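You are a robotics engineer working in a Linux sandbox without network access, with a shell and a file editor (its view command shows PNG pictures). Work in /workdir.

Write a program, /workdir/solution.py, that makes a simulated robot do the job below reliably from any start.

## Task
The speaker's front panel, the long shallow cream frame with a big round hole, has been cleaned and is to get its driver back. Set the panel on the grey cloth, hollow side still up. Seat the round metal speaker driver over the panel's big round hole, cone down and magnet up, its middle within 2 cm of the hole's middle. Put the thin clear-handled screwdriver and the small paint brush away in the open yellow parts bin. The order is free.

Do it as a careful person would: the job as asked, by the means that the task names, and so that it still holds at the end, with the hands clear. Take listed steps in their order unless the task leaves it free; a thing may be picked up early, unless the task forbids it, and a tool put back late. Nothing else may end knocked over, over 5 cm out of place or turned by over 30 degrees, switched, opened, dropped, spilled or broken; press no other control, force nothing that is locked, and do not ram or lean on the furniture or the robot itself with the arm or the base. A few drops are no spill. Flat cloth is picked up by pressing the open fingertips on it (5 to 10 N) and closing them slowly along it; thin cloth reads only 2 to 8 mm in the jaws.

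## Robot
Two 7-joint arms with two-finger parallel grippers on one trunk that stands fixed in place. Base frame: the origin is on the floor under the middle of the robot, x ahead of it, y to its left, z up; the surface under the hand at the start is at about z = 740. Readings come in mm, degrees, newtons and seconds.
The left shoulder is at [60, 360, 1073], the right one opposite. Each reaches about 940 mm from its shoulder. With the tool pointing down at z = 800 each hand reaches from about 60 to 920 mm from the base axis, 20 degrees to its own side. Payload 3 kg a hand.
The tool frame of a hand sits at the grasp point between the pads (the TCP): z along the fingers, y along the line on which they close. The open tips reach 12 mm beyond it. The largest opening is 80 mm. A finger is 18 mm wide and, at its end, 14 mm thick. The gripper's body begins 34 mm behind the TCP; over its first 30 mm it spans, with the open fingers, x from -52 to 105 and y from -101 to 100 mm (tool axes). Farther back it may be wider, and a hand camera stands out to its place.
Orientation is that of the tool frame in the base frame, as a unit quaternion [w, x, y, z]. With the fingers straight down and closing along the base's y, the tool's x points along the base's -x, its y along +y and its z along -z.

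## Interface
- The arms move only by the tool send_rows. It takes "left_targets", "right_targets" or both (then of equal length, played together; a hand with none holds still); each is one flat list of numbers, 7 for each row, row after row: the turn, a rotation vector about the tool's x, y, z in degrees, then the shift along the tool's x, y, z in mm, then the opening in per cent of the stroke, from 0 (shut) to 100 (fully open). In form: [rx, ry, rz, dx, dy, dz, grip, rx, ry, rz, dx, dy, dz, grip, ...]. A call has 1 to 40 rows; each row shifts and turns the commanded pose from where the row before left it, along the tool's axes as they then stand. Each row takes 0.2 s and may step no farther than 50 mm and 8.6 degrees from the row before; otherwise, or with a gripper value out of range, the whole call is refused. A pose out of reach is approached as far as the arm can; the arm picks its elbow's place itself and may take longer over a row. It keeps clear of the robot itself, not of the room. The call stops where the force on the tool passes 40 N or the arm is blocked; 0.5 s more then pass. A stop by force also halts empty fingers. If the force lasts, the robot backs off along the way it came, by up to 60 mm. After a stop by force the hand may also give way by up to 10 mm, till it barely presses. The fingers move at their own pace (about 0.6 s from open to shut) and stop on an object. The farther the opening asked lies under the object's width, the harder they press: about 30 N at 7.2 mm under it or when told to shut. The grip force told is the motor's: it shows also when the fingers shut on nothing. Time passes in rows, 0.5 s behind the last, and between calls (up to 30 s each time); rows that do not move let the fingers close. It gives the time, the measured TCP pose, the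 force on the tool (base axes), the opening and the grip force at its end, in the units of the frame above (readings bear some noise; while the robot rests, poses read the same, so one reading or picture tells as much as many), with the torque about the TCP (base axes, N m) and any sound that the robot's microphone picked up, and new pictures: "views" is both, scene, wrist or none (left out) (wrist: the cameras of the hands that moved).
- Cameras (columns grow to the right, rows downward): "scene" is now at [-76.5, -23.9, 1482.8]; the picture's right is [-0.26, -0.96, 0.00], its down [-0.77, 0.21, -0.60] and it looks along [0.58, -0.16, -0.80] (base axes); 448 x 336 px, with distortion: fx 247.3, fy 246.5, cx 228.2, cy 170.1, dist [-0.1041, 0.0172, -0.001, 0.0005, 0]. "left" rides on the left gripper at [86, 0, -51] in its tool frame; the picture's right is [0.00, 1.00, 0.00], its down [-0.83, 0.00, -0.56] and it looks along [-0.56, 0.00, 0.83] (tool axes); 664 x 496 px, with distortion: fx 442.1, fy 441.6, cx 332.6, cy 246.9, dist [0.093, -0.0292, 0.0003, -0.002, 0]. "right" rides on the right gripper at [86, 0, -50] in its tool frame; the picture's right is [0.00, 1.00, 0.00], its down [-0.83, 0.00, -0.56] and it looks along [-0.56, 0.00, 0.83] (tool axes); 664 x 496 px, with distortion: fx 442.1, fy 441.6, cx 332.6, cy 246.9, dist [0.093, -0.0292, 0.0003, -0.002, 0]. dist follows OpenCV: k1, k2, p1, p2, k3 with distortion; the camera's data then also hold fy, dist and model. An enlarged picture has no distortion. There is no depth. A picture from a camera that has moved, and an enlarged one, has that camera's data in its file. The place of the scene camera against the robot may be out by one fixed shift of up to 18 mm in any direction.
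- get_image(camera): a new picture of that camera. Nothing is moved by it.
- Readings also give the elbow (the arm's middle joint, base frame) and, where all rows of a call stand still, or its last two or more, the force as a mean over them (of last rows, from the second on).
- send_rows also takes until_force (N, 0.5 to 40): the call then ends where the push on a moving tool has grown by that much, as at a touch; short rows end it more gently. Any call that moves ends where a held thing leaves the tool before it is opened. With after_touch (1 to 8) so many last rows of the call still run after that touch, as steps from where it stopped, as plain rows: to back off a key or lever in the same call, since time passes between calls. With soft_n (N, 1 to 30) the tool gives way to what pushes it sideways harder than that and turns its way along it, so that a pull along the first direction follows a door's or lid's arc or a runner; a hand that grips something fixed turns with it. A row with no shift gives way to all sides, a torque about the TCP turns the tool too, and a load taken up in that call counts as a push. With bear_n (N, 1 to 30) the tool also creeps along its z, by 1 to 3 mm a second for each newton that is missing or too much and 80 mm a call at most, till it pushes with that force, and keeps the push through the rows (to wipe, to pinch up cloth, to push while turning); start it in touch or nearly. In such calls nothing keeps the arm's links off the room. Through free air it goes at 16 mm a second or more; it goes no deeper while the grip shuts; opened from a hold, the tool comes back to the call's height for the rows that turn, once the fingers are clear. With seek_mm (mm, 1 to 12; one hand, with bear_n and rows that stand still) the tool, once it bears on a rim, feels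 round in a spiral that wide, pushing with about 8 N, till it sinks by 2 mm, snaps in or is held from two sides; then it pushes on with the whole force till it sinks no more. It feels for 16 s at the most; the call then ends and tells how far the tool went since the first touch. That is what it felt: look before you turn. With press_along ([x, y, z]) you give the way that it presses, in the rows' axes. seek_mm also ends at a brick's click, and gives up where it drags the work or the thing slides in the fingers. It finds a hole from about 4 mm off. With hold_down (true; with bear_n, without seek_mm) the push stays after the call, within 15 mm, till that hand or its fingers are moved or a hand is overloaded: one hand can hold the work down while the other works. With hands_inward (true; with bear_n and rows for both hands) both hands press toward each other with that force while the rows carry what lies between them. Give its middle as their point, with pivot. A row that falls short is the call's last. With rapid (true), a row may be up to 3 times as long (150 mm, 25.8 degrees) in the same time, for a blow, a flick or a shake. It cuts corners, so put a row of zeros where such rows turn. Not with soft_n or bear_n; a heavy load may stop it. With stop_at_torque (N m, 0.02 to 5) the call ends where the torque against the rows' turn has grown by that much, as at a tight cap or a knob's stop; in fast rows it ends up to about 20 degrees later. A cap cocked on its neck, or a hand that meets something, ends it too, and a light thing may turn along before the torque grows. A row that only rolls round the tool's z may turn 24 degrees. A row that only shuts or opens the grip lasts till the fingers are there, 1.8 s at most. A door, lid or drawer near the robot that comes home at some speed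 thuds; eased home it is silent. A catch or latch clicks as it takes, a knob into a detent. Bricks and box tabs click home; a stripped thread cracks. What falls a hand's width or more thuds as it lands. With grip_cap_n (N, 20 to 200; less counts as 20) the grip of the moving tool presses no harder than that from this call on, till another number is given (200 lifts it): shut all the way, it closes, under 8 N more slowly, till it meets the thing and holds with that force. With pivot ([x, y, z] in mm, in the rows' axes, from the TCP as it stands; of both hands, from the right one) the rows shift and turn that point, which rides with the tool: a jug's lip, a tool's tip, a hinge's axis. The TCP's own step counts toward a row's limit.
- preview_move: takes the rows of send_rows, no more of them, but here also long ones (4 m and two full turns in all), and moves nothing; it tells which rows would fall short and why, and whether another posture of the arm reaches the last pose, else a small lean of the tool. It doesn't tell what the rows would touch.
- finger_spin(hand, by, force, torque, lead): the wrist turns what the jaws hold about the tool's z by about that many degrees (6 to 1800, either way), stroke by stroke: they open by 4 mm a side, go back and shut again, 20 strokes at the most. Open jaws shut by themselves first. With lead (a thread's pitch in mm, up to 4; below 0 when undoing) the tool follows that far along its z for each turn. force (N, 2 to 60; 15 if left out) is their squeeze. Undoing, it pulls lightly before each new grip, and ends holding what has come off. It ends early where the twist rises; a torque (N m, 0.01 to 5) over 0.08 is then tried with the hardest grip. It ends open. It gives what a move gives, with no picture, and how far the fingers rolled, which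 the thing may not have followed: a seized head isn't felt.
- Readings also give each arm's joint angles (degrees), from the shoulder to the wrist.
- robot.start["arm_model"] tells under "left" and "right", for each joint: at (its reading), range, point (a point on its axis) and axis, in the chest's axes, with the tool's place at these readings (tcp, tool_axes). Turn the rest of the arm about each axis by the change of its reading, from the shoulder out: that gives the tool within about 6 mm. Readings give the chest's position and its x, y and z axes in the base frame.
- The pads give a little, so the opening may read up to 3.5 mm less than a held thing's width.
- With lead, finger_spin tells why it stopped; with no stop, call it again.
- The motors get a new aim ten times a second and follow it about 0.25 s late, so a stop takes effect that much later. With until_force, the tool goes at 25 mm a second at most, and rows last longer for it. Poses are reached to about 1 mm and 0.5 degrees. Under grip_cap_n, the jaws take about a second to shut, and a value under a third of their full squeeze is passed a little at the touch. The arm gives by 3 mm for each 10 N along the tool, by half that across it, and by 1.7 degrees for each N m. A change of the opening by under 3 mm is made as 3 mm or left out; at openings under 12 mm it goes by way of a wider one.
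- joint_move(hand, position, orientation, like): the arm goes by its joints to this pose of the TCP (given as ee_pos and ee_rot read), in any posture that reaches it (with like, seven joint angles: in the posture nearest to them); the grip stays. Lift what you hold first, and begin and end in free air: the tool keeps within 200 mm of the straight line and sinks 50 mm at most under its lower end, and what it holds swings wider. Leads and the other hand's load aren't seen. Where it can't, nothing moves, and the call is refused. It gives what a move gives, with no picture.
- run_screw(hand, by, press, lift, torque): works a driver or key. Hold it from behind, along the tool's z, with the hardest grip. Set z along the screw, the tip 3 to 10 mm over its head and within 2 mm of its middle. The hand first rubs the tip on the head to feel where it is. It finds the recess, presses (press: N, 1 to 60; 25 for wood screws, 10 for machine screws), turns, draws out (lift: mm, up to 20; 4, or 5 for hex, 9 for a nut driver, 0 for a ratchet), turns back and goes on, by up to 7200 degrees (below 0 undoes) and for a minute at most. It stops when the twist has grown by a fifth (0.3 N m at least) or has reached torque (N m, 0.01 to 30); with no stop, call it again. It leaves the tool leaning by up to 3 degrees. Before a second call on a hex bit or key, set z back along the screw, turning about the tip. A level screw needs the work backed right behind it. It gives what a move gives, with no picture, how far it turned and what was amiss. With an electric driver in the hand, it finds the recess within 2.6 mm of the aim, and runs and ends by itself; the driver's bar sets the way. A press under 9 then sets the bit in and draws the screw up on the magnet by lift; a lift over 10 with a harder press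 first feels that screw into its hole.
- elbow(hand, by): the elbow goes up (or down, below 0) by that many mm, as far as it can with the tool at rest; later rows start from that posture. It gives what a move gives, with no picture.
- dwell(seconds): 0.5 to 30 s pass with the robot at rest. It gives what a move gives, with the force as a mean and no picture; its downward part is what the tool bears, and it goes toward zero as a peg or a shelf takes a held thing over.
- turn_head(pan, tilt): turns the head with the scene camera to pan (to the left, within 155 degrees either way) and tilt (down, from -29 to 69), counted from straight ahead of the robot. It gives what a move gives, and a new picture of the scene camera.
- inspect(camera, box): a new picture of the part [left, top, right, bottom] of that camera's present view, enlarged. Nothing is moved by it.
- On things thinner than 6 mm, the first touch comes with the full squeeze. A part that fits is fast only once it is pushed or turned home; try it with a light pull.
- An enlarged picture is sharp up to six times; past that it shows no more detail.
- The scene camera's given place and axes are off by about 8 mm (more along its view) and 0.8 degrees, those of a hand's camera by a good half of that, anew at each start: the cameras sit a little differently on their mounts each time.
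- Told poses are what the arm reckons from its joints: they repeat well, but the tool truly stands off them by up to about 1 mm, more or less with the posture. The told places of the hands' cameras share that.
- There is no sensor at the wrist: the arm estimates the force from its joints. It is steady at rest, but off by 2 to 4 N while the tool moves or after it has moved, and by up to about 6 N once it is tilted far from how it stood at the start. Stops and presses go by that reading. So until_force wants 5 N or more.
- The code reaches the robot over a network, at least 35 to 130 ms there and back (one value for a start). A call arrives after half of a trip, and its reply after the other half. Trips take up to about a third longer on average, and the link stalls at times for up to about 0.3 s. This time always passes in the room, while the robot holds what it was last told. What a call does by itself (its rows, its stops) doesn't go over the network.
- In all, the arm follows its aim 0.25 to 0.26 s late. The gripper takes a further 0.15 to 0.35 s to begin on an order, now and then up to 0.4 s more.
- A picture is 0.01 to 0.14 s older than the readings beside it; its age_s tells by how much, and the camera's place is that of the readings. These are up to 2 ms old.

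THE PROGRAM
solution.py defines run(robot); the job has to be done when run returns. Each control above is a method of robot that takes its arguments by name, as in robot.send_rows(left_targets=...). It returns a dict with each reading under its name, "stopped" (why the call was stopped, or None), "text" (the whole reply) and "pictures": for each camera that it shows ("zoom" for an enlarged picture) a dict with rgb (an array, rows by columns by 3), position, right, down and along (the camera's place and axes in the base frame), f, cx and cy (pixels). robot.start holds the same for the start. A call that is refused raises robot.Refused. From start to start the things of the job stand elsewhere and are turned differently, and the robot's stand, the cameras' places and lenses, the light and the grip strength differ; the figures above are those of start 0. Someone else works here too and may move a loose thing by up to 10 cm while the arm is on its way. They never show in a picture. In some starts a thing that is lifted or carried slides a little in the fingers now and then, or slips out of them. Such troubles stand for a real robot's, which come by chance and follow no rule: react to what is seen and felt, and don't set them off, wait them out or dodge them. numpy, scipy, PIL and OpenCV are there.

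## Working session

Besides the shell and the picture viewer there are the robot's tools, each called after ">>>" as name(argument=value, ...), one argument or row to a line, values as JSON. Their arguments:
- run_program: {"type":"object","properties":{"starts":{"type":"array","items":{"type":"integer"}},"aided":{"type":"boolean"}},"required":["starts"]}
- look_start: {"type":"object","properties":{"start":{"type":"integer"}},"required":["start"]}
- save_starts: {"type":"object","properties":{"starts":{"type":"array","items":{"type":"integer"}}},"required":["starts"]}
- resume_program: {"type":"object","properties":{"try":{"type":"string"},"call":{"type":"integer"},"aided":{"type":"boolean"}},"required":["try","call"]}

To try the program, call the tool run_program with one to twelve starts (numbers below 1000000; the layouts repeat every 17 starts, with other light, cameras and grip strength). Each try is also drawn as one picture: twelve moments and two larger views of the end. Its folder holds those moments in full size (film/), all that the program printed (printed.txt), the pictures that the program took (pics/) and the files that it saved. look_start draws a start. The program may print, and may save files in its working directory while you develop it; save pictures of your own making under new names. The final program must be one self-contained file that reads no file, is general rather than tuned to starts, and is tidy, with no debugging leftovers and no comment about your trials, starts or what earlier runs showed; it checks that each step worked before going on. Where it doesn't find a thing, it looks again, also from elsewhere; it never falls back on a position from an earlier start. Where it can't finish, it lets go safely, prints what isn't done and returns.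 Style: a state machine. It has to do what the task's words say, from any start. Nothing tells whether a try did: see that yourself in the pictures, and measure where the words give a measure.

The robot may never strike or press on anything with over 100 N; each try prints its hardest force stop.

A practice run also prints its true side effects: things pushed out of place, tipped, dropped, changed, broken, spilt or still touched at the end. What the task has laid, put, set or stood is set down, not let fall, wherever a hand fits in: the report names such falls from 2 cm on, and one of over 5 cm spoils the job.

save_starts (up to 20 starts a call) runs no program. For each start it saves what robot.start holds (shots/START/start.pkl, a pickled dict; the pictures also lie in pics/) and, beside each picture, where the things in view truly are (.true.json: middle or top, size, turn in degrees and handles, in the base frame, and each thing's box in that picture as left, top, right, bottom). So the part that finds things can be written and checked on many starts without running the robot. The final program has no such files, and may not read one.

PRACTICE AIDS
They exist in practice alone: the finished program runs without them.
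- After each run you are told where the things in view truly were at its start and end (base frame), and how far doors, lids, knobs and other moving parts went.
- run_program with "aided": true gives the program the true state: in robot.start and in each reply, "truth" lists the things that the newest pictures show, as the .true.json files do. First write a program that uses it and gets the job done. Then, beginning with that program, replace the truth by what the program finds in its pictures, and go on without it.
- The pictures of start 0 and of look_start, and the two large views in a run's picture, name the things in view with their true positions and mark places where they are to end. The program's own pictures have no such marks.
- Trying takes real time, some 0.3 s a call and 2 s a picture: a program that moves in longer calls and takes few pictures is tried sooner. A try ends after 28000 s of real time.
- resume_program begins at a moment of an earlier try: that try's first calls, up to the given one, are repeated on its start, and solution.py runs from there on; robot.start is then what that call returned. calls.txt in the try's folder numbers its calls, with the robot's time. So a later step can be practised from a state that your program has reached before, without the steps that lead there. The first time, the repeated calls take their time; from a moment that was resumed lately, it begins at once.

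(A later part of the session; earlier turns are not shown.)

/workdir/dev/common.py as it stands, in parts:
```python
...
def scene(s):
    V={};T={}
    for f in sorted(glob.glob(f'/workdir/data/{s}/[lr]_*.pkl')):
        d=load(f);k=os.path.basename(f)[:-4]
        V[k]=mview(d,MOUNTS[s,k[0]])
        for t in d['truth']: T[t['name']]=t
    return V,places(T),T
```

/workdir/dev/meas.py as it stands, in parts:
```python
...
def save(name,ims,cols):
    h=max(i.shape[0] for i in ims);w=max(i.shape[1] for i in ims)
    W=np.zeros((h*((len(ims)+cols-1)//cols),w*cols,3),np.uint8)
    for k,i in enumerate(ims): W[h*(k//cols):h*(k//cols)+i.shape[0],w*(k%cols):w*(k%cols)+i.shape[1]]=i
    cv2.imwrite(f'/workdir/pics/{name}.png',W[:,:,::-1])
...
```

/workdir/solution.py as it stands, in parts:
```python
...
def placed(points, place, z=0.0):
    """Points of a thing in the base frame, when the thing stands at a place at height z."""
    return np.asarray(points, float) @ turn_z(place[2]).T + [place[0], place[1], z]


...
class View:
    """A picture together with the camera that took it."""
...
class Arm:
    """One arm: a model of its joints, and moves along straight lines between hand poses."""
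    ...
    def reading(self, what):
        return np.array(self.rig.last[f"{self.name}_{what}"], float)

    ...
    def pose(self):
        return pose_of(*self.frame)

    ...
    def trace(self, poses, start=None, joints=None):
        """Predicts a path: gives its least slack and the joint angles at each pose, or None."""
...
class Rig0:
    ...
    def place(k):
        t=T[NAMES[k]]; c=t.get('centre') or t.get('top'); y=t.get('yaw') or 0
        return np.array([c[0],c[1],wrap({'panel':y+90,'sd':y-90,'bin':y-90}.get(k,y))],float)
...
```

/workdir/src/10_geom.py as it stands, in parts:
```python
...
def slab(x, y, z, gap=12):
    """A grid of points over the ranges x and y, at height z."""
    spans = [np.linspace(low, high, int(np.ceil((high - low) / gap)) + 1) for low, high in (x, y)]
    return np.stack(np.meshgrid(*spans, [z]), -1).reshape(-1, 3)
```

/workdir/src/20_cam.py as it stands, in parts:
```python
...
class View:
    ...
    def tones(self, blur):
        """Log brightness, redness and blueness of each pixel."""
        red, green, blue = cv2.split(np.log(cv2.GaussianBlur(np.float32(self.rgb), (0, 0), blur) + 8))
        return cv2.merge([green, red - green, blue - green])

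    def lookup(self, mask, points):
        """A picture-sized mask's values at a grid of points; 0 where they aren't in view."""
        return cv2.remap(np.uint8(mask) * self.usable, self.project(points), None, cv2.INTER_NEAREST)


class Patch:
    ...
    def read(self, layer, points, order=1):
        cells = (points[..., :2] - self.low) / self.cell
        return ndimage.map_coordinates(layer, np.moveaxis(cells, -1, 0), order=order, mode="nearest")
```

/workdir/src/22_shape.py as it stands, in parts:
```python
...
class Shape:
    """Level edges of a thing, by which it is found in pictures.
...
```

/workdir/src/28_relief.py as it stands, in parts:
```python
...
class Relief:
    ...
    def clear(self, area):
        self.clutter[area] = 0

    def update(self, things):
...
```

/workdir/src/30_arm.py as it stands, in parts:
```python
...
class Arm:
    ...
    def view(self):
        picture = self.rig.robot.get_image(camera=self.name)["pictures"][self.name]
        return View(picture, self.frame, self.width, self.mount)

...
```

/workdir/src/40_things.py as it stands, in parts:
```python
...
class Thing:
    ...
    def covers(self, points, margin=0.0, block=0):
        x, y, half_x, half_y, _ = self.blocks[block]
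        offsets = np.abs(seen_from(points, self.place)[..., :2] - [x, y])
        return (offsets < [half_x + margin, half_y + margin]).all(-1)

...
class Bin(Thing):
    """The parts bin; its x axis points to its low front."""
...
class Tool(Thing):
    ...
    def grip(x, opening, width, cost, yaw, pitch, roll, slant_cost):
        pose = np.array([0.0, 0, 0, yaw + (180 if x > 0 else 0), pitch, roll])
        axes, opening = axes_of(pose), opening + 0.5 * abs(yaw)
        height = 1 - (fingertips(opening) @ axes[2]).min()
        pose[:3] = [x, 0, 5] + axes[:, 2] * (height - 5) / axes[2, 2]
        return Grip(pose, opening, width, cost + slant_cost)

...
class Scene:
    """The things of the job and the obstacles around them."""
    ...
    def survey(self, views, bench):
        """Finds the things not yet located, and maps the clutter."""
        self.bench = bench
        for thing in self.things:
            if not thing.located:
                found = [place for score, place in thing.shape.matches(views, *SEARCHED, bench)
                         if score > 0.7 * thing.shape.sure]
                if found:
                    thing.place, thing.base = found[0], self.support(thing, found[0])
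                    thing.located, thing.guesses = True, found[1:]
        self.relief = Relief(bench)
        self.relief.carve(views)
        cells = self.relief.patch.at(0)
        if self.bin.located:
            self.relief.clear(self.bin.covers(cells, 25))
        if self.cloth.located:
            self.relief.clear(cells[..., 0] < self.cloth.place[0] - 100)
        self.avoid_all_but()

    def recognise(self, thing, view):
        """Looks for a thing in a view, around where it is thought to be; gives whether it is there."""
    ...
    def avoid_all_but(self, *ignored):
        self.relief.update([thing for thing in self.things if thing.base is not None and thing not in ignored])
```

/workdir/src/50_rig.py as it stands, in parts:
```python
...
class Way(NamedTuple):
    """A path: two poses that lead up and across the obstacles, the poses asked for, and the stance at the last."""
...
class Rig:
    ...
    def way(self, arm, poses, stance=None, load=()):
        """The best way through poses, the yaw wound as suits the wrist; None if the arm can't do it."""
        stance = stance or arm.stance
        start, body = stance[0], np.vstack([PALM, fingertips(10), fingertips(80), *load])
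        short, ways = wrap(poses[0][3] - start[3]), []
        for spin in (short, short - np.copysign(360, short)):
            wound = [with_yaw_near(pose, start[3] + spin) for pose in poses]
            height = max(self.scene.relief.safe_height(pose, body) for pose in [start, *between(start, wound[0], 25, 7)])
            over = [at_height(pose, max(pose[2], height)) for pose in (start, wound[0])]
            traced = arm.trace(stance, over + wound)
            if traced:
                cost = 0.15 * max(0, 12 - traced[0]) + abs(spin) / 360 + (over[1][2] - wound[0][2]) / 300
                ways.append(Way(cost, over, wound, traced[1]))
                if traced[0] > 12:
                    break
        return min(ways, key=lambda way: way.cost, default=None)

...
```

```bash
cd /workdir && python - <<'E'
p='/workdir/src/40_things.py'; s=open(p).read()
old=s[s.index("        if self.bin.located:\n            self.relief.clear"):s.index("        self.avoid_all_but()\n\n    def recognise")]
new='''        for thing in self.things:
            if thing.located:
                self.relief.clear(thing.covers(cells, thing.height / 5))
        if self.cloth.located:
            self.relief.clear(cells[..., 0] < self.cloth.place[0] - 80)
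'''
s=s.replace(old,new); open(p,'w').write(s)
p='/workdir/src/28_relief.py'; s=open(p).read()
s=s.replace("        self.clutter[area] = 0\n","        \"\"\"Drops the clutter in an area, and whatever is left too slim to be real.\"\"\"\n        self.clutter = ndimage.grey_opening(self.clutter * ~area, 4)\n")
open(p,'w').write(s)
p='/workdir/src/50_rig.py'; s=open(p).read()
s=s.replace('''                cost = 0.15 * max(0, 12 - traced[0]) + abs(spin) / 360 + (over[1][2] - wound[0][2]) / 300
                ways.append(Way(cost, over, wound, traced[1]))
                if traced[0] > 12:''','''                slack, end = traced
                strain = 0.15 * max(0, 12 - slack) + max(0, abs(end[1][2]) - 40) / 50
                ways.append(Way(strain + abs(spin) / 360 + (over[1][2] - wound[0][2]) / 300, over, wound, end))
                if slack > 12:''')
open(p,'w').write(s)
E
cat > dev/log.py <<'E'


# ---- development logging
import pickle as _pk, time as _tm
_L=open('log.txt','w'); _N=[0]; _JOB=[None]
def _say(*a): print(*a,file=_L,flush=True)
def _r(a,n=0): return ' '.join(f'{x:.{n}f}' for x in np.ravel(a))
def _wrap_state(name):
    f=getattr(Job,name)
    def g(self):
        _JOB[0]=self
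        _say(f'== {name.upper()} {self.thing.name if self.thing else ""} t={self.rig.last["clock"]:.0f}')
        try: r=f(self)
        except Exception as e:
            _say('   !!',type(e).__name__,e); raise
        if name=='plan': _say('   plan',self.arm.name,_r(self.grip.pose))
        if name=='survey':
            _say('   bench',round(self.scene.bench,1),*[f'{t.name}({_r(t.place)})' for t in self.scene.things if t.place is not None])
            np.save('clutter.npy',self.scene.relief.clutter.astype(np.int16))
        if name=='check' and isinstance(self.thing,Tool): _say('   filled',round(self.scene.bin.filled),self.thing.stowed)
        return r
    setattr(Job,name,g)
for _n in ('survey','locate','plan','pick','carry','put','check','recover','finish'): _wrap_state(_n)
_view=Arm.view
def _v(self):
    r=self.rig.robot.get_image(camera=self.name); pic=r['pictures'][self.name]; _N[0]+=1
    _pk.dump({'pic':{k:v for k,v in pic.items() if k!='rgb'},'jpg':cv2.imencode('.png',pic['rgb'][:,:,::-1])[1],'frame':self.frame,'width':self.width,'mount':self.mount,'arm':self.name,'truth':r.get('truth')},open(f'v{_N[0]:02}.pkl','wb'))
    return View(pic,self.frame,self.width,self.mount)
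Arm.view=_v
_m=Shape.matches
def _mm(self,views,low,high,base):
    r=_m(self,views,low,high,base); _mm.last=r; return r
Shape.matches=_mm
_rec=Scene.recognise
def _rr(self,thing,view):
    ok=_rec(self,thing,view); _say(f'   v{_N[0]:02} see',thing.name,ok,' / '.join(f'{s:.2f} ({_r(p,1)})' for s,p in _mm.last[:2])); return ok
Scene.recognise=_rr
_run=Arm.run
def _ru(self,goal,step,turn,**o):
    st=self.stance; pred=self.trace(st,[goal]); n=self.rig.last['clock']
    s=_run(self,goal,step,turn,**o)
    if self.rig.last['clock']!=n:
        q=self.reading('joint angles')
        _say(f'      {self.name[0]} {"feel" if o else "move"} ({_r(goal)}) z={self.pose[2]:.1f} w={self.width:.1f} F=({_r(self.reading("force"))}) q=({_r(q)}) dq={np.abs(q-pred[1][1]).max() if pred else -1:.0f}',('STOP '+s[:40]) if s else '')
    return s
Arm.run=_ru
_gr=Arm.grip
def _g(self,o):
    _gr(self,o); _say(f'      {self.name[0]} grip {o:.0f} -> {self.width:.1f} f={float(self.reading("grip_force")):.0f} z={self.pose[2]:.1f}')
Arm.grip=_g
_fills=Bin.fills
def _f(self,view):
    spots = placed(np.vstack([slab((-100, 100), (-65, 65), z) for z in (5, 55)]), self.place, self.base)[None]
    _say(f'   v{_N[0]:02} fills',view.lookup(view.tones(2)[..., 2] < -0.4, spots).sum(),view.lookup(view.usable, spots).sum()); return _fills(self,view)
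Bin.fills=_f
E
cat > build.sh <<'E'
#!/bin/bash
cd /workdir; if [ "$1" = final ]; then cat src/*.py > solution.py; else cat src/*.py dev/log.py > solution.py; fi; python -m py_compile solution.py
E
chmod +x build.sh; ./build.sh; cd dev; python t_plan.py | cut -c1-250
```

```text
0 scr l x31,[180,-6,0] c0.0/0.5/0.0 z190 sp-6 0s | bru l x46,[180,-6,5] c0.0/0.2/0.1 z206 sp-52 0s | pan l x-96,[-90,0,0] c0.0/0.2/0.3 z69 sp88 0s | dri l x0,[90,0,0] c0.0/0.0/0.1 z90 sp-8 0s
1 scr l x31,[180,-6,0] c0.0/0.5/6.4 z40 sp130 1s | scr l x31,[180,-6,0] c0.0/0.7/1.2 z186 sp-234 1s | bru l x-44,[0,-6,0] c0.0/0.1/1.4 z204 sp-81 0s | pan l x-96,[-90,0,0] c0.0/0.2/0.3 z69 sp88 0s | dri l x0,[90,0,0] c0.0/0.0/0.1 z90 sp-2 0s
2 scr l x31,[180,-6,0] c0.0/0.7/0.1 z190 sp-43 0s | bru l x46,[180,-6,0] c0.0/0.1/0.1 z205 sp10 0s | pan l x-96,[-90,-15,0] c0.0/1.0/0.4 z69 sp-92 0s | dri l x0,[180,0,0] c0.0/0.1/0.1 z46 sp-21 0s
3 scr l x31,[180,-6,0] c0.0/0.5/0.1 z190 sp-53 0s | bru l x46,[180,-6,0] c0.0/0.4/0.3 z205 sp-119 0s | pan l x-96,[-90,0,0] c0.0/0.2/0.3 z69 sp88 0s | dri l x0,[180,0,0] c0.0/0.1/0.2 z90 sp37 0s
4 scr l x31,[180,-6,0] c0.0/0.5/0.1 z190 sp-48 0s | bru l x46,[180,-6,5] c0.0/0.3/0.2 z206 sp-72 0s | pan r x-96,[-90,15,0] c0.0/1.0/0.7 z69 sp88 1s | dri l x0,[0,0,0] c0.0/0.6/0.2 z90 sp36 0s
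5 scr l x31,[180,-6,0] c0.0/0.5/0.2 z190 sp62 0s | bru l x48,[180,-18,0] c0.0/0.2/0.0 z227 sp-14 0s | pan l x-96,[90,30,0] c0.0/0.4/0.3 z69 sp88 0s | dri l x0,[180,0,0] c0.0/0.1/0.2 z90 sp40 0s
6 scr l x31,[180,-6,0] c0.0/0.5/0.1 z190 sp47 0s | bru l x45,[180,0,0] c1.4/0.4/0.0 z237 sp-17 0s | pan r x-96,[-90,0,0] c0.0/0.7/0.4 z69 sp94 0s | dri l x0,[0,0,0] c0.0/0.5/0.0 z46 sp-9 0s
7 scr l x31,[180,-6,0] c0.0/0.5/0.6 z190 sp231 0s | bru l x-47,[0,-18,-5] c1.6/1.8/0.5 z264 sp146 0s | pan l x-96,[-90,-15,0] c0.0/1.1/0.3 z69 sp89 0s | dri l x0,[270,0,0] c0.0/0.0/0.1 z90 sp9 0s
8 scr l x31,[180,-6,0] c0.0/0.5/0.1 z190 sp-22 0s | bru l x49,[180,-18,5] c0.3/0.8/0.0 z240 sp16 0s | pan l x-96,[-90,-15,0] c0.0/0.5/0.3 z69 sp88 0s | dri l x0,[180,0,0] c0.0/0.0/0.1 z90 sp-0 0s
9 scr l x31,[180,-6,0] c0.0/0.5/0.1 z190 sp-34 0s | bru l x46,[180,-6,0] c0.0/0.5/0.5 z205 sp-184 0s | pan l x-96,[-90,-15,0] c0.0/0.2/0.3 z69 sp88 0s | dri l x0,[0,0,0] c0.0/0.1/0.2 z90 sp23 0s
10 scr l x31,[180,-6,0] c0.0/0.5/0.2 z190 sp-57 0s | bru l x-44,[0,-6,0] c0.0/0.9/0.8 z210 sp-294 0s | pan l x-96,[-90,-15,0] c0.0/0.2/0.3 z69 sp88 0s | dri l x0,[180,0,0] c0.0/0.1/0.2 z90 sp-44 0s
11 scr l x31,[180,-6,0] c0.0/0.5/0.1 z190 sp52 0s | bru l x46,[180,-6,0] c0.0/0.2/0.1 z205 sp-46 0s | pan l x-96,[-90,0,0] c0.0/0.0/0.3 z69 sp84 0s | dri l x0,[180,0,0] c0.0/0.0/0.1 z90 sp-10 0s
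12 scr l x30,[180,0,0] c0.2/0.5/0.1 z181 sp-49 0s | bru l x-43,[0,0,0] c0.8/0.6/0.2 z227 sp70 0s | pan l x-96,[-90,0,0] c0.0/0.2/0.6 z69 sp-92 0s | LOOK FAIL | dri l x0,[180,0,0] c0.0/0.0/0.2 z54 sp-12 0s
13 scr l x31,[180,-6,0] c0.0/0.5/0.1 z190 sp24 0s | bru l x45,[180,0,0] c6.8/0.4/0.0 z237 sp-0 0s | pan l x-96,[90,30,0] c0.0/0.4/0.3 z69 sp88 0s | dri l x0,[0,0,0] c0.0/0.0/0.1 z90 sp-8 0s
14 scr l x31,[180,-6,0] c0.0/0.5/0.1 z190 sp-49 0s | bru l x-43,[0,0,0] c1.4/0.6/0.3 z237 sp-96 0s | pan l x-96,[-90,-15,0] c0.0/0.2/0.3 z69 sp88 1s | dri l x0,[270,0,0] c0.0/0.0/0.2 z90 sp-11 0s
15 scr l x31,[180,-6,0] c0.0/0.5/0.2 z190 sp-62 0s | bru l x-43,[0,0,0] c3.1/0.8/0.5 z253 sp-164 0s | pan l x-96,[-90,0,0] c0.0/0.2/0.3 z69 sp88 0s | dri l x0,[180,0,0] c0.0/0.1/0.2 z90 sp-43 0s
16 scr l x31,[180,-6,0] c0.0/0.5/0.2 z190 sp-57 0s | bru l x46,[180,-6,0] c0.0/0.5/0.4 z205 sp-161 0s | pan r x-96,[90,0,0] c0.0/0.7/0.3 z69 sp84 0s | dri r x0,[270,0,0] c0.0/0.0/0.0 z46 sp-1 0s
```

>>> run_program(
  starts=[3],
)

```text
start 3: the program ran to its end; ended at 294 s after 153 calls; force stops 0; side effects: none; picture: runs/011_start3/film.png
truly, at the start (base frame, mm): speaker front panel middle [475.0, -340.0, 773.0], turned -90.0 degrees; grey cleaning cloth middle [466.0, 141.0, 742.0], its own corners [[347.0, 288.0, 743.0], [338.0, 8.0, 741.0], [579.0, -3.0, 743.0], [587.0, 277.0, 743.0]], 100% lying open; speaker driver middle [440.0, -191.0, 764.0], turned 141.0 degrees; front panel driver seat top [483.0, -340.0, 752.0], turned -90.0 degrees; clear tester screwdriver middle [492.0, -53.0, 745.0], turned 140.0 degrees; yellow parts bin middle [773.0, 136.0, 802.0], turned 177.0 degrees; small paint brush middle [713.0, 365.0, 745.0], turned 116.0 degrees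; black test probe middle [439.0, 380.0, 747.0], turned -83.0 degrees; black test lead middle [410.0, 418.0, 742.0]; yellow charger board middle [630.0, -316.0, 751.0], turned -153.0 degrees; red test lead middle [406.0, 444.0, 743.0]; memory stick cap middle [630.0, -226.0, 746.0], turned -41.0 degrees; black lead plug middle [519.0, 494.0, 774.0], turned -99.0 degrees; red lead plug middle [534.0, 492.0, 774.0], turned -99.0 degrees; black memory stick middle [644.0, -210.0, 746.0], turned -41.0 degrees; driver screw middle [571.0, -26.0, 742.0], turned -77.0 degrees
truly, at the end (base frame, mm): speaker front panel middle [467.0, 141.0, 777.0], turned -3.0 degrees; grey cleaning cloth middle [466.0, 141.0, 742.0], its own corners [[347.0, 288.0, 743.0], [338.0, 8.0, 741.0], [579.0, -3.0, 743.0], [587.0, 277.0, 743.0]], 100% lying open; speaker driver middle [466.0, 149.0, 781.0], turned 177.0 degrees; front panel driver seat top [468.0, 149.0, 756.0], turned -3.0 degrees; yellow parts bin middle [773.0, 136.0, 802.0], turned 177.0 degrees; small paint brush middle [775.0, 139.0, 798.0], turned -4.0 degrees; tall subwoofer bass knob middle [727.0, 619.0, 945.0], turned to 0.0 degrees (shut 0.0, open 270.0); soldering iron middle [464.0, 628.0, 752.0], turned -120.0 degrees; red test probe middle [414.0, 523.0, 747.0], turned -52.0 degrees; multimeter range dial middle [578.0, 514.0, 771.0], turned to 0.0 degrees (shut 0.0, open 338.0); red test lead middle [406.0, 444.0, 743.0]; soldering iron plug middle [597.0, 721.0, 782.0], turned -138.0 degrees; digital multimeter middle [581.0, 514.0, 754.0], turned -99.0 degrees; black test lead middle [410.0, 418.0, 742.0]; soldering iron cord middle [445.0, 550.0, 696.0]; dusty relay board middle [610.0, -531.0, 753.0],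 turned -30.0 degrees
truly, parts that move: tall subwoofer bass knob turns from 0 (shut) to 270 (open) degrees: 0 at the start, 0 to 0 on the way, 0 at the end; multimeter range dial turns from 0 (shut) to 338 (open) degrees: 0 at the start, 0 to 0 on the way, 0 at the end
Carry, brush: it has slipped out of the fingers
Pick, panel: the arm fell short
All done.
```

```bash
cd /workdir/runs/011_start3 && cut -c1-150 log.txt | sed -n 1,400p
```

```text
== SURVEY  t=0
      l move (400 600 1130 0 0 0) z=1129.7 w=80.0 F=(0 -0 -1) q=(-8 -28 -24 136 -12 71 -25) dq=1 
      r move (580 -182 1119 30 5 0) z=1118.7 w=80.0 F=(-2 1 -1) q=(11 2 9 109 -1 75 -10) dq=0 
      r move (580 -182 1119 30 5 0) z=1118.7 w=80.0 F=(-1 1 -1) q=(11 1 8 109 -1 75 -10) dq=0 
      r move (462 -381 1090 0 34 0) z=1090.3 w=80.0 F=(-1 1 -1) q=(-0 -4 -2 118 -2 100 -2) dq=0 
      r move (461 -382 1090 -0 34 -0) z=1090.4 w=80.0 F=(-1 1 -2) q=(-0 -4 -2 118 -2 100 -2) dq=0 
      r move (416 -121 1051 0 20 0) z=1051.0 w=80.0 F=(1 -0 -2) q=(14 -9 15 129 12 78 24) dq=0 
      r move (415 -121 1051 -0 20 -0) z=1050.5 w=80.0 F=(1 0 -0) q=(14 -9 15 129 12 78 24) dq=0 
      r move (461 -327 1004 90 0 0) z=1003.4 w=80.0 F=(0 2 -2) q=(15 -20 -10 151 -4 50 -82) dq=1 
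      r move (461 -327 1003 90 -0 0) z=1003.7 w=80.0 F=(1 2 -3) q=(14 -20 -10 151 -4 50 -82) dq=0 
      r move (581 -265 1047 175 15 0) z=1045.9 w=80.0 F=(-2 0 -0) q=(25 -8 -14 135 -10 38 -157) dq=1 
      r move (582 -265 1046 175 15 -0) z=1045.9 w=80.0 F=(-1 1 -0) q=(25 -8 -14 135 -10 38 -157) dq=0 
      r move (415 -206 1007 -50 -5 0) z=1006.7 w=80.0 F=(-0 2 -1) q=(8 -25 17 154 3 49 72) dq=0 
      r move (415 -206 1007 -50 -5 -0) z=1006.8 w=80.0 F=(0 2 -2) q=(8 -25 17 154 3 49 72) dq=0 
      r move (400 -600 1130 0 0 0) z=1130.2 w=80.0 F=(-1 3 -2) q=(1 -30 -31 135 -16 72 -22) dq=0 
      l move (400 600 1130 -0 0 0) z=1129.8 w=80.0 F=(-0 0 -1) q=(-8 -28 -24 136 -12 71 -25) dq=0 
      l move (588 300 1127 0 8 0) z=1127.1 w=80.0 F=(-1 1 0) q=(8 0 -2 109 1 79 6) dq=0 
      l move (588 300 1127 -0 8 -0) z=1126.9 w=80.0 F=(-0 -1 0) q=(8 0 -2 109 1 79 6) dq=0 
      l move (616 165 1093 -45 5 0) z=1092.6 w=80.0 F=(-0 -1 0) q=(14 9 6 103 -3 73 -24) dq=0 
      l move (616 165 1093 -45 5 -0) z=1092.3 w=80.0 F=(-0 -0 -0) q=(14 9 6 103 -3 73 -24) dq=0 
      l move (462 130 1090 0 34 0) z=1090.2 w=80.0 F=(0 0 0) q=(17 4 6 109 13 98 22) dq=0 
      l move (462 131 1090 0 34 0) z=1090.1 w=80.0 F=(0 -0 0) q=(17 4 6 109 13 99 22) dq=0 
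      l move (480 187 1004 -90 0 0) z=1004.3 w=80.0 F=(0 0 -0) q=(21 -11 2 142 0 49 -68) dq=0 
      l move (480 187 1004 -90 0 0) z=1004.5 w=80.0 F=(0 0 -0) q=(21 -11 2 142 0 49 -68) dq=0 
      l move (621 225 1047 -175 15 0) z=1047.0 w=80.0 F=(0 0 0) q=(19 0 -4 126 -8 40 -155) dq=1 
      l move (724 419 1130 -150 34 0) z=1130.4 w=80.0 F=(-0 0 -0) q=(10 6 -13 113 -25 33 -136) dq=1 
      l move (724 419 1130 -150 34 -0) z=1130.1 w=80.0 F=(-0 0 -1) q=(10 6 -13 113 -25 33 -136) dq=0 
      l move (439 60 1007 60 -5 0) z=1007.7 w=80.0 F=(-0 -0 1) q=(36 -6 4 136 -6 51 103) dq=3 
   bench 740.9 cloth(465 140 177) bin(771 136 87) screwdriver(492 -53 50) brush(713 365 116) panel(475 -340 0) driver(440 -192 52)
== PLAN screwdriver t=60
   plan left 31 -0 14 180 -6 0
== PICK screwdriver t=60
      l move (439 60 1008 60 -5 -0) z=1007.7 w=25.9 F=(-0 1 1) q=(36 -6 4 136 -6 51 103) dq=0 
      l move (512 -29 885 -130 -6 0) z=885.6 w=25.9 F=(0 -1 1) q=(23 24 17 117 -2 40 -90) dq=2 
   v14 see screwdriver True 1.00 (491.9 -52.8 49.7) / 0.56 (448.1 2.9 358.3)
      l feel (512 -29 810 -130 -6 0) z=809.6 w=25.9 F=(0 -0 0) q=(24 33 16 116 -4 32 -89) dq=0 
   v15 see screwdriver True 1.01 (491.9 -53.3 49.7) / 0.55 (451.6 3.2 172.6)
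      l feel (512 -29 763 -130 -6 0) z=762.7 w=25.9 F=(0 -0 0) q=(25 39 14 115 -6 28 -88) dq=0 
      l feel (512 -29 750 -130 -6 0) z=753.2 w=25.9 F=(-1 0 2) q=(25 40 14 114 -7 27 -88) dq=0 STOP stopped in row 6 (left hand): the force 
      l move (512 -29 754 -130 -6 0) z=754.1 w=25.9 F=(-1 -1 0) q=(25 40 14 114 -7 27 -88) dq=0 
      l grip 0 -> 10.4 f=22 z=754.1
== CARRY screwdriver t=95
      l move (512 -29 945 -130 -6 0) z=944.1 w=10.4 F=(-1 0 0) q=(20 18 21 116 -0 47 -91) dq=1 
      l move (787 156 963 -183 22 0) z=961.4 w=10.4 F=(-0 1 -0) q=(3 35 15 93 -23 33 -151) dq=1 
   v16 see bin True 0.93 (774.5 136.5 87.2) / 0.80 (772.5 111.5 266.8)
      l move (788 157 961 -183 22 0) z=960.3 w=10.4 F=(0 0 0) q=(3 35 15 93 -23 33 -151) dq=0 
      l move (790 156 963 -183 22 0) z=961.8 w=10.4 F=(0 1 0) q=(3 35 15 92 -23 34 -152) dq=0 
== PUT screwdriver t=105
      l feel (796 155 948 -183 24 0) z=946.8 w=10.4 F=(0 -1 0) q=(4 37 14 92 -25 30 -150) dq=0 
      l feel (796 155 813 -183 22 0) z=811.6 w=10.4 F=(0 0 -0) q=(7 51 9 88 -30 22 -146) dq=1 
      l feel (799 155 790 -183 20 0) z=789.5 w=10.3 F=(1 -2 1) q=(6 54 10 85 -29 24 -147) dq=0 
   v17 fills 131 131
      l grip 26 -> 26.3 f=0 z=788.2
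      l feel (799 156 878 -183 20 -0) z=876.8 w=26.3 F=(1 -0 0) q=(5 45 13 88 -25 30 -150) dq=1 
== CHECK screwdriver t=120
      l move (800 156 901 -183 20 -0) z=899.4 w=80.0 F=(1 -0 -0) q=(4 43 14 88 -25 32 -151) dq=0 
      l move (750 140 1146 -180 30 0) z=1144.3 w=80.0 F=(1 -1 -0) q=(3 16 18 97 -22 41 -148) dq=1 
   v18 see bin True 1.07 (774.0 135.5 87.1) / 0.70 (772.5 115.5 267.3)
   filled 765 True
== PLAN brush t=123
   plan left 46 -0 14 180 -6 0
== PICK brush t=123
      l move (750 140 1144 -180 30 0) z=1143.2 w=42.0 F=(0 0 -0) q=(3 16 18 97 -22 41 -148) dq=0 
      l move (692 406 901 -64 -6 0) z=898.9 w=42.0 F=(1 -0 0) q=(-6 26 1 110 8 42 -75) dq=2 
      l feel (692 406 885 -64 -6 0) z=883.2 w=42.0 F=(0 -0 1) q=(-6 28 1 110 8 40 -75) dq=0 
   v19 see brush True 1.16 (713.3 364.0 116.2) / 0.57 (688.7 422.3 289.6)
      l move (693 405 885 -64 -6 0) z=883.2 w=42.0 F=(0 1 0) q=(-6 28 1 110 8 40 -75) dq=0 
      l feel (693 405 810 -64 -6 0) z=807.4 w=42.0 F=(0 -1 0) q=(-6 36 2 109 8 33 -76) dq=0 
   v20 see brush True 1.13 (713.0 364.0 116.3) / 0.46 (685.7 412.3 296.5)
      l feel (693 405 763 -64 -6 0) z=761.0 w=42.0 F=(-1 -1 0) q=(-7 42 2 107 9 29 -76) dq=0 
      l feel (693 405 750 -64 -6 0) z=753.1 w=42.0 F=(1 -0 -0) q=(-7 43 2 107 8 28 -76) dq=0 STOP stopped in row 6 (left hand): the force 
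      l move (695 405 754 -64 -6 0) z=754.3 w=42.0 F=(0 -1 -0) q=(-7 43 2 107 8 28 -76) dq=0 
      l grip 0 -> 18.0 f=21 z=754.3
== CARRY brush t=143
      l move (695 405 960 -64 -6 0) z=822.1 w=0.0 F=(-0 1 -1) q=(-7 34 2 109 8 34 -75) dq=15 STOP stopped in row 6 (left hand): the held t
   !! Setback it has slipped out of the fingers
== RECOVER brush t=144
      l grip 42 -> 42.4 f=0 z=821.6
      l feel (694 405 912 -64 -6 0) z=912.3 w=42.4 F=(-1 -0 0) q=(-7 25 2 110 7 44 -74) dq=0 
== CHECK brush t=150
      l move (694 406 912 -64 -6 0) z=913.3 w=80.0 F=(-1 -1 -0) q=(-7 25 2 110 7 44 -74) dq=0 
      l move (759 116 1146 -120 30 0) z=1146.0 w=80.0 F=(-1 0 1) q=(23 36 6 60 -34 85 -88) dq=1 
   v21 see bin True 1.07 (773.0 136.0 87.1) / 0.64 (772.0 113.0 267.7)
   filled 765 False
== LOCATE brush t=154
      l move (760 117 1146 -120 30 -0) z=1146.5 w=80.0 F=(-1 0 1) q=(23 36 6 60 -34 85 -88) dq=0 
      l move (696 338 989 -120 30 0) z=989.1 w=80.0 F=(-0 1 1) q=(7 16 0 114 -40 45 -85) dq=0 
   v22 see brush True 1.23 (712.1 370.9 -244.0) / 0.39 (776.8 243.9 2.7)
== PLAN brush t=158
   plan left 46 -0 14 180 -6 0
== PICK brush t=158
      l move (696 338 989 -120 30 0) z=990.4 w=42.0 F=(-0 1 0) q=(7 16 0 114 -40 46 -85) dq=0 
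      l move (692 412 885 -64 -6 0) z=885.5 w=42.0 F=(1 -0 1) q=(-10 27 4 110 6 41 -74) dq=1 
   v23 see brush True 1.16 (712.5 370.2 -243.8) / 0.55 (687.1 429.6 289.6)
      l move (692 411 885 -64 -6 0) z=885.6 w=42.0 F=(0 -0 -0) q=(-9 27 4 110 6 41 -74) dq=0 
      l feel (692 411 810 -64 -6 0) z=810.6 w=42.0 F=(-1 0 -0) q=(-8 36 3 109 7 33 -75) dq=1 
   v24 see brush True 1.11 (712.1 369.9 -243.7) / 0.46 (685.1 418.6 301.2)
      l feel (692 411 763 -64 -6 0) z=762.9 w=42.0 F=(0 0 -0) q=(-8 42 3 108 7 29 -76) dq=0 
      l feel (692 411 750 -64 -6 0) z=753.2 w=42.0 F=(0 -1 0) q=(-8 43 3 107 7 28 -76) dq=0 STOP stopped in row 6 (left hand): the force 
      l move (692 411 754 -64 -6 0) z=754.2 w=42.0 F=(0 -1 0) q=(-9 43 3 107 7 28 -76) dq=0 
      l grip 0 -> 18.0 f=21 z=754.1
== CARRY brush t=174
      l move (692 411 960 -64 -6 0) z=960.9 w=18.0 F=(0 0 0) q=(-9 20 4 108 6 49 -73) dq=1 
      l move (788 139 1006 -183 22 0) z=1006.7 w=18.0 F=(0 0 0) q=(-1 33 22 90 -26 40 -149) dq=1 
   v25 see bin True 0.92 (774.5 136.0 86.9) / 0.64 (773.5 122.0 267.4)
      l move (788 140 1007 -183 22 0) z=1007.7 w=18.0 F=(0 -0 1) q=(-1 33 22 90 -26 40 -149) dq=0 
      l move (790 139 1006 -183 22 0) z=1006.7 w=18.0 F=(-1 1 -0) q=(-1 33 22 90 -26 40 -150) dq=0 
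== PUT brush t=187
      l feel (815 138 991 -183 38 0) z=992.2 w=18.0 F=(-1 0 1) q=(6 35 11 94 -42 18 -134) dq=0 
      l feel (815 138 881 -183 38 0) z=882.6 w=18.0 F=(1 0 -1) q=(13 45 0 91 -47 8 -125) dq=2 
      l feel (804 138 844 -183 38 0) z=845.8 w=18.0 F=(1 0 0) q=(17 48 -5 92 -50 4 -119) dq=0 
   v26 fills 163 188
      l grip 42 -> 42.0 f=0 z=845.9
      l feel (802 138 936 -183 38 0) z=937.5 w=42.0 F=(0 0 -2) q=(10 38 4 96 -46 12 -128) dq=0 
== CHECK brush t=202
      l move (800 137 938 -183 38 0) z=939.4 w=80.0 F=(0 -0 -0) q=(10 37 5 97 -46 12 -128) dq=1 
      l move (750 139 1146 -180 30 0) z=1147.6 w=80.0 F=(-0 -0 1) q=(-1 16 22 97 -23 42 -147) dq=1 
   v27 see bin True 1.06 (773.5 136.0 86.8) / 0.70 (772.5 116.0 267.3)
   filled 3095 True
== PLAN panel t=205
   plan left -96 -14 47 90 0 0
== PICK panel t=205
      l move (748 139 1148 -180 30 0) z=1149.4 w=56.0 F=(0 0 0) q=(-1 16 22 97 -23 42 -147) dq=0 
      l move (380 -354 918 -270 0 0) z=923.1 w=56.0 F=(1 1 -0) q=(47 60 36 55 -32 73 -192) dq=2 STOP the arm fell short
   !! Setback the arm fell short
== RECOVER panel t=212
== LOCATE panel t=212
      l move (465 -316 1087 -240 30 0) z=1086.6 w=80.0 F=(0 -1 -1) q=(30 35 38 85 -30 39 -165) dq=1 
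   v28 see panel True 0.95 (474.0 -340.0 0.0) / 0.58 (490.4 -340.0 180.0)
== PLAN panel t=215
   plan left -96 -14 47 90 15 0
== PICK panel t=215
      l move (464 -317 1087 -240 30 -0) z=1085.8 w=56.0 F=(1 0 -1) q=(30 35 38 84 -30 39 -165) dq=0 
      l move (378 -354 918 -270 15 0) z=917.5 w=56.0 F=(-0 1 0) q=(36 54 41 77 -34 48 -190) dq=1 
   v29 see panel True 0.93 (474.8 -340.4 0.0) / 0.80 (490.4 -340.4 180.0)
      l move (379 -354 918 -270 15 0) z=917.4 w=56.0 F=(-0 0 0) q=(36 54 41 76 -34 48 -190) dq=0 
      l feel (379 -354 843 -270 15 0) z=842.8 w=56.0 F=(-1 -1 -0) q=(38 60 38 76 -36 43 -189) dq=0 
   v30 see panel True 0.85 (475.2 -340.4 0.0) / 0.38 (402.8 -340.0 179.7)
      l feel (379 -354 796 -270 15 0) z=795.7 w=56.0 F=(0 0 -1) q=(40 65 36 74 -38 40 -189) dq=0 
      l feel (379 -354 788 -270 15 0) z=788.7 w=56.0 F=(0 -1 0) q=(40 66 36 73 -38 39 -189) dq=0 
      l grip 0 -> 24.4 f=21 z=788.8
== CARRY panel t=230
      l move (379 -354 857 -270 15 -0) z=857.4 w=24.4 F=(1 -0 -2) q=(37 58 39 77 -36 43 -189) dq=0 
      l move (474 44 857 -183 15 0) z=858.0 w=24.4 F=(0 -1 -1) q=(27 15 8 139 -38 16 -112) dq=3 
      l feel (474 44 826 -183 15 0) z=827.7 w=24.4 F=(0 -0 -1) q=(29 20 5 137 -43 13 -108) dq=1 
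== PUT panel t=238
      l feel (474 44 801 -183 15 0) z=803.1 w=24.4 F=(1 1 -2) q=(32 24 1 136 -48 11 -104) dq=1 
      l feel (474 44 783 -183 15 0) z=791.9 w=24.4 F=(-1 -0 2) q=(33 26 0 135 -50 10 -102) dq=2 STOP stopped in row 8 (left hand): the force 
      l grip 56 -> 56.4 f=0 z=791.9
      l feel (475 44 882 -183 15 -0) z=881.2 w=56.4 F=(-0 -0 -0) q=(24 12 12 140 -33 19 -118) dq=1 
== CHECK panel t=247
      l move (475 44 881 -183 15 -0) z=880.4 w=80.0 F=(0 0 0) q=(24 12 12 140 -33 19 -117) dq=0 
      l move (440 143 1074 -180 30 0) z=1073.4 w=80.0 F=(0 -0 -0) q=(25 -30 7 156 -25 30 -129) dq=1 
   v31 see cloth True 0.98 (466.0 140.0 176.7) / 0.51 (464.7 109.3 -3.3)
   v31 see panel True 1.00 (467.5 140.8 86.9) / 0.67 (468.3 157.6 266.8)
== PLAN driver t=250
   plan left 0 0 41 90 0 0
== PICK driver t=250
      l move (439 142 1073 -180 30 -0) z=1072.4 w=70.0 F=(1 0 -0) q=(25 -30 8 157 -25 29 -128) dq=1 
      l move (440 -192 912 -218 0 0) z=910.4 w=70.0 F=(-0 0 -1) q=(42 32 16 99 -11 51 -156) dq=2 
   v32 see driver True 0.96 (440.3 -192.0 51.7) / 0.16 (320.7 -263.7 68.9)
      l move (440 -192 912 -218 0 0) z=910.7 w=70.0 F=(-0 1 0) q=(42 32 16 98 -11 51 -156) dq=0 
      l feel (440 -192 837 -218 0 0) z=835.8 w=70.0 F=(-0 1 0) q=(44 40 13 98 -13 43 -155) dq=1 
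   v33 see driver True 0.84 (440.7 -191.7 51.3) / 0.32 (427.7 -181.0 46.9)
      l feel (440 -192 790 -218 0 0) z=788.8 w=70.0 F=(0 -1 -1) q=(44 45 13 97 -14 40 -154) dq=1 
      l feel (440 -192 782 -218 0 0) z=781.0 w=70.0 F=(1 -0 -0) q=(44 46 12 97 -15 39 -154) dq=0 
      l grip 0 -> 40.7 f=21 z=781.0
== CARRY driver t=265
      l move (441 -192 871 -218 0 -0) z=870.5 w=40.7 F=(0 0 -3) q=(43 36 14 99 -12 47 -156) dq=1 
      l move (468 149 871 -183 0 0) z=871.6 w=40.7 F=(-0 -1 -2) q=(20 6 7 146 -2 28 -154) dq=3 
      l feel (468 149 835 -183 0 0) z=835.2 w=40.7 F=(1 -1 -3) q=(24 12 3 145 -2 22 -154) dq=4 
   v34 see panel True 0.97 (467.1 140.8 86.9) / 0.59 (464.7 101.2 266.9)
      l move (467 149 835 -183 0 -0) z=834.5 w=40.7 F=(0 -1 -2) q=(24 12 3 145 -2 22 -154) dq=0 
== PUT driver t=274
      l feel (468 149 810 -183 0 0) z=809.6 w=40.7 F=(0 0 -2) q=(24 16 3 145 -3 19 -154) dq=1 
      l feel (468 149 792 -183 0 0) z=797.9 w=40.7 F=(-0 -1 -2) q=(24 18 2 144 -3 17 -153) dq=1 STOP stopped in row 7 (left hand): the force 
      l grip 70 -> 69.7 f=0 z=797.9
      l feel (468 149 888 -183 0 -0) z=888.0 w=69.7 F=(0 -1 -2) q=(23 4 5 146 -1 30 -155) dq=1 
== CHECK driver t=283
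      l move (467 148 888 -183 0 -0) z=887.7 w=79.8 F=(1 -0 -1) q=(23 4 5 146 -1 30 -154) dq=0 
      l move (441 144 1091 -180 30 0) z=1091.2 w=79.8 F=(1 0 0) q=(21 -32 12 155 -18 32 -135) dq=1 
   v35 see panel True 0.87 (467.5 140.8 86.9) / 0.54 (468.3 158.4 266.8)
   v35 see driver True 0.80 (466.2 148.1 86.6) / 0.37 (478.2 148.5 82.7)
== FINISH driver t=286
      l move (441 144 1091 -180 30 -0) z=1090.8 w=79.8 F=(0 1 0) q=(21 -32 12 155 -18 32 -135) dq=0 
      l move (400 600 1130 0 0 0) z=1129.6 w=79.8 F=(-0 1 -1) q=(-34 -25 -1 135 -0 70 -35) dq=2 
```

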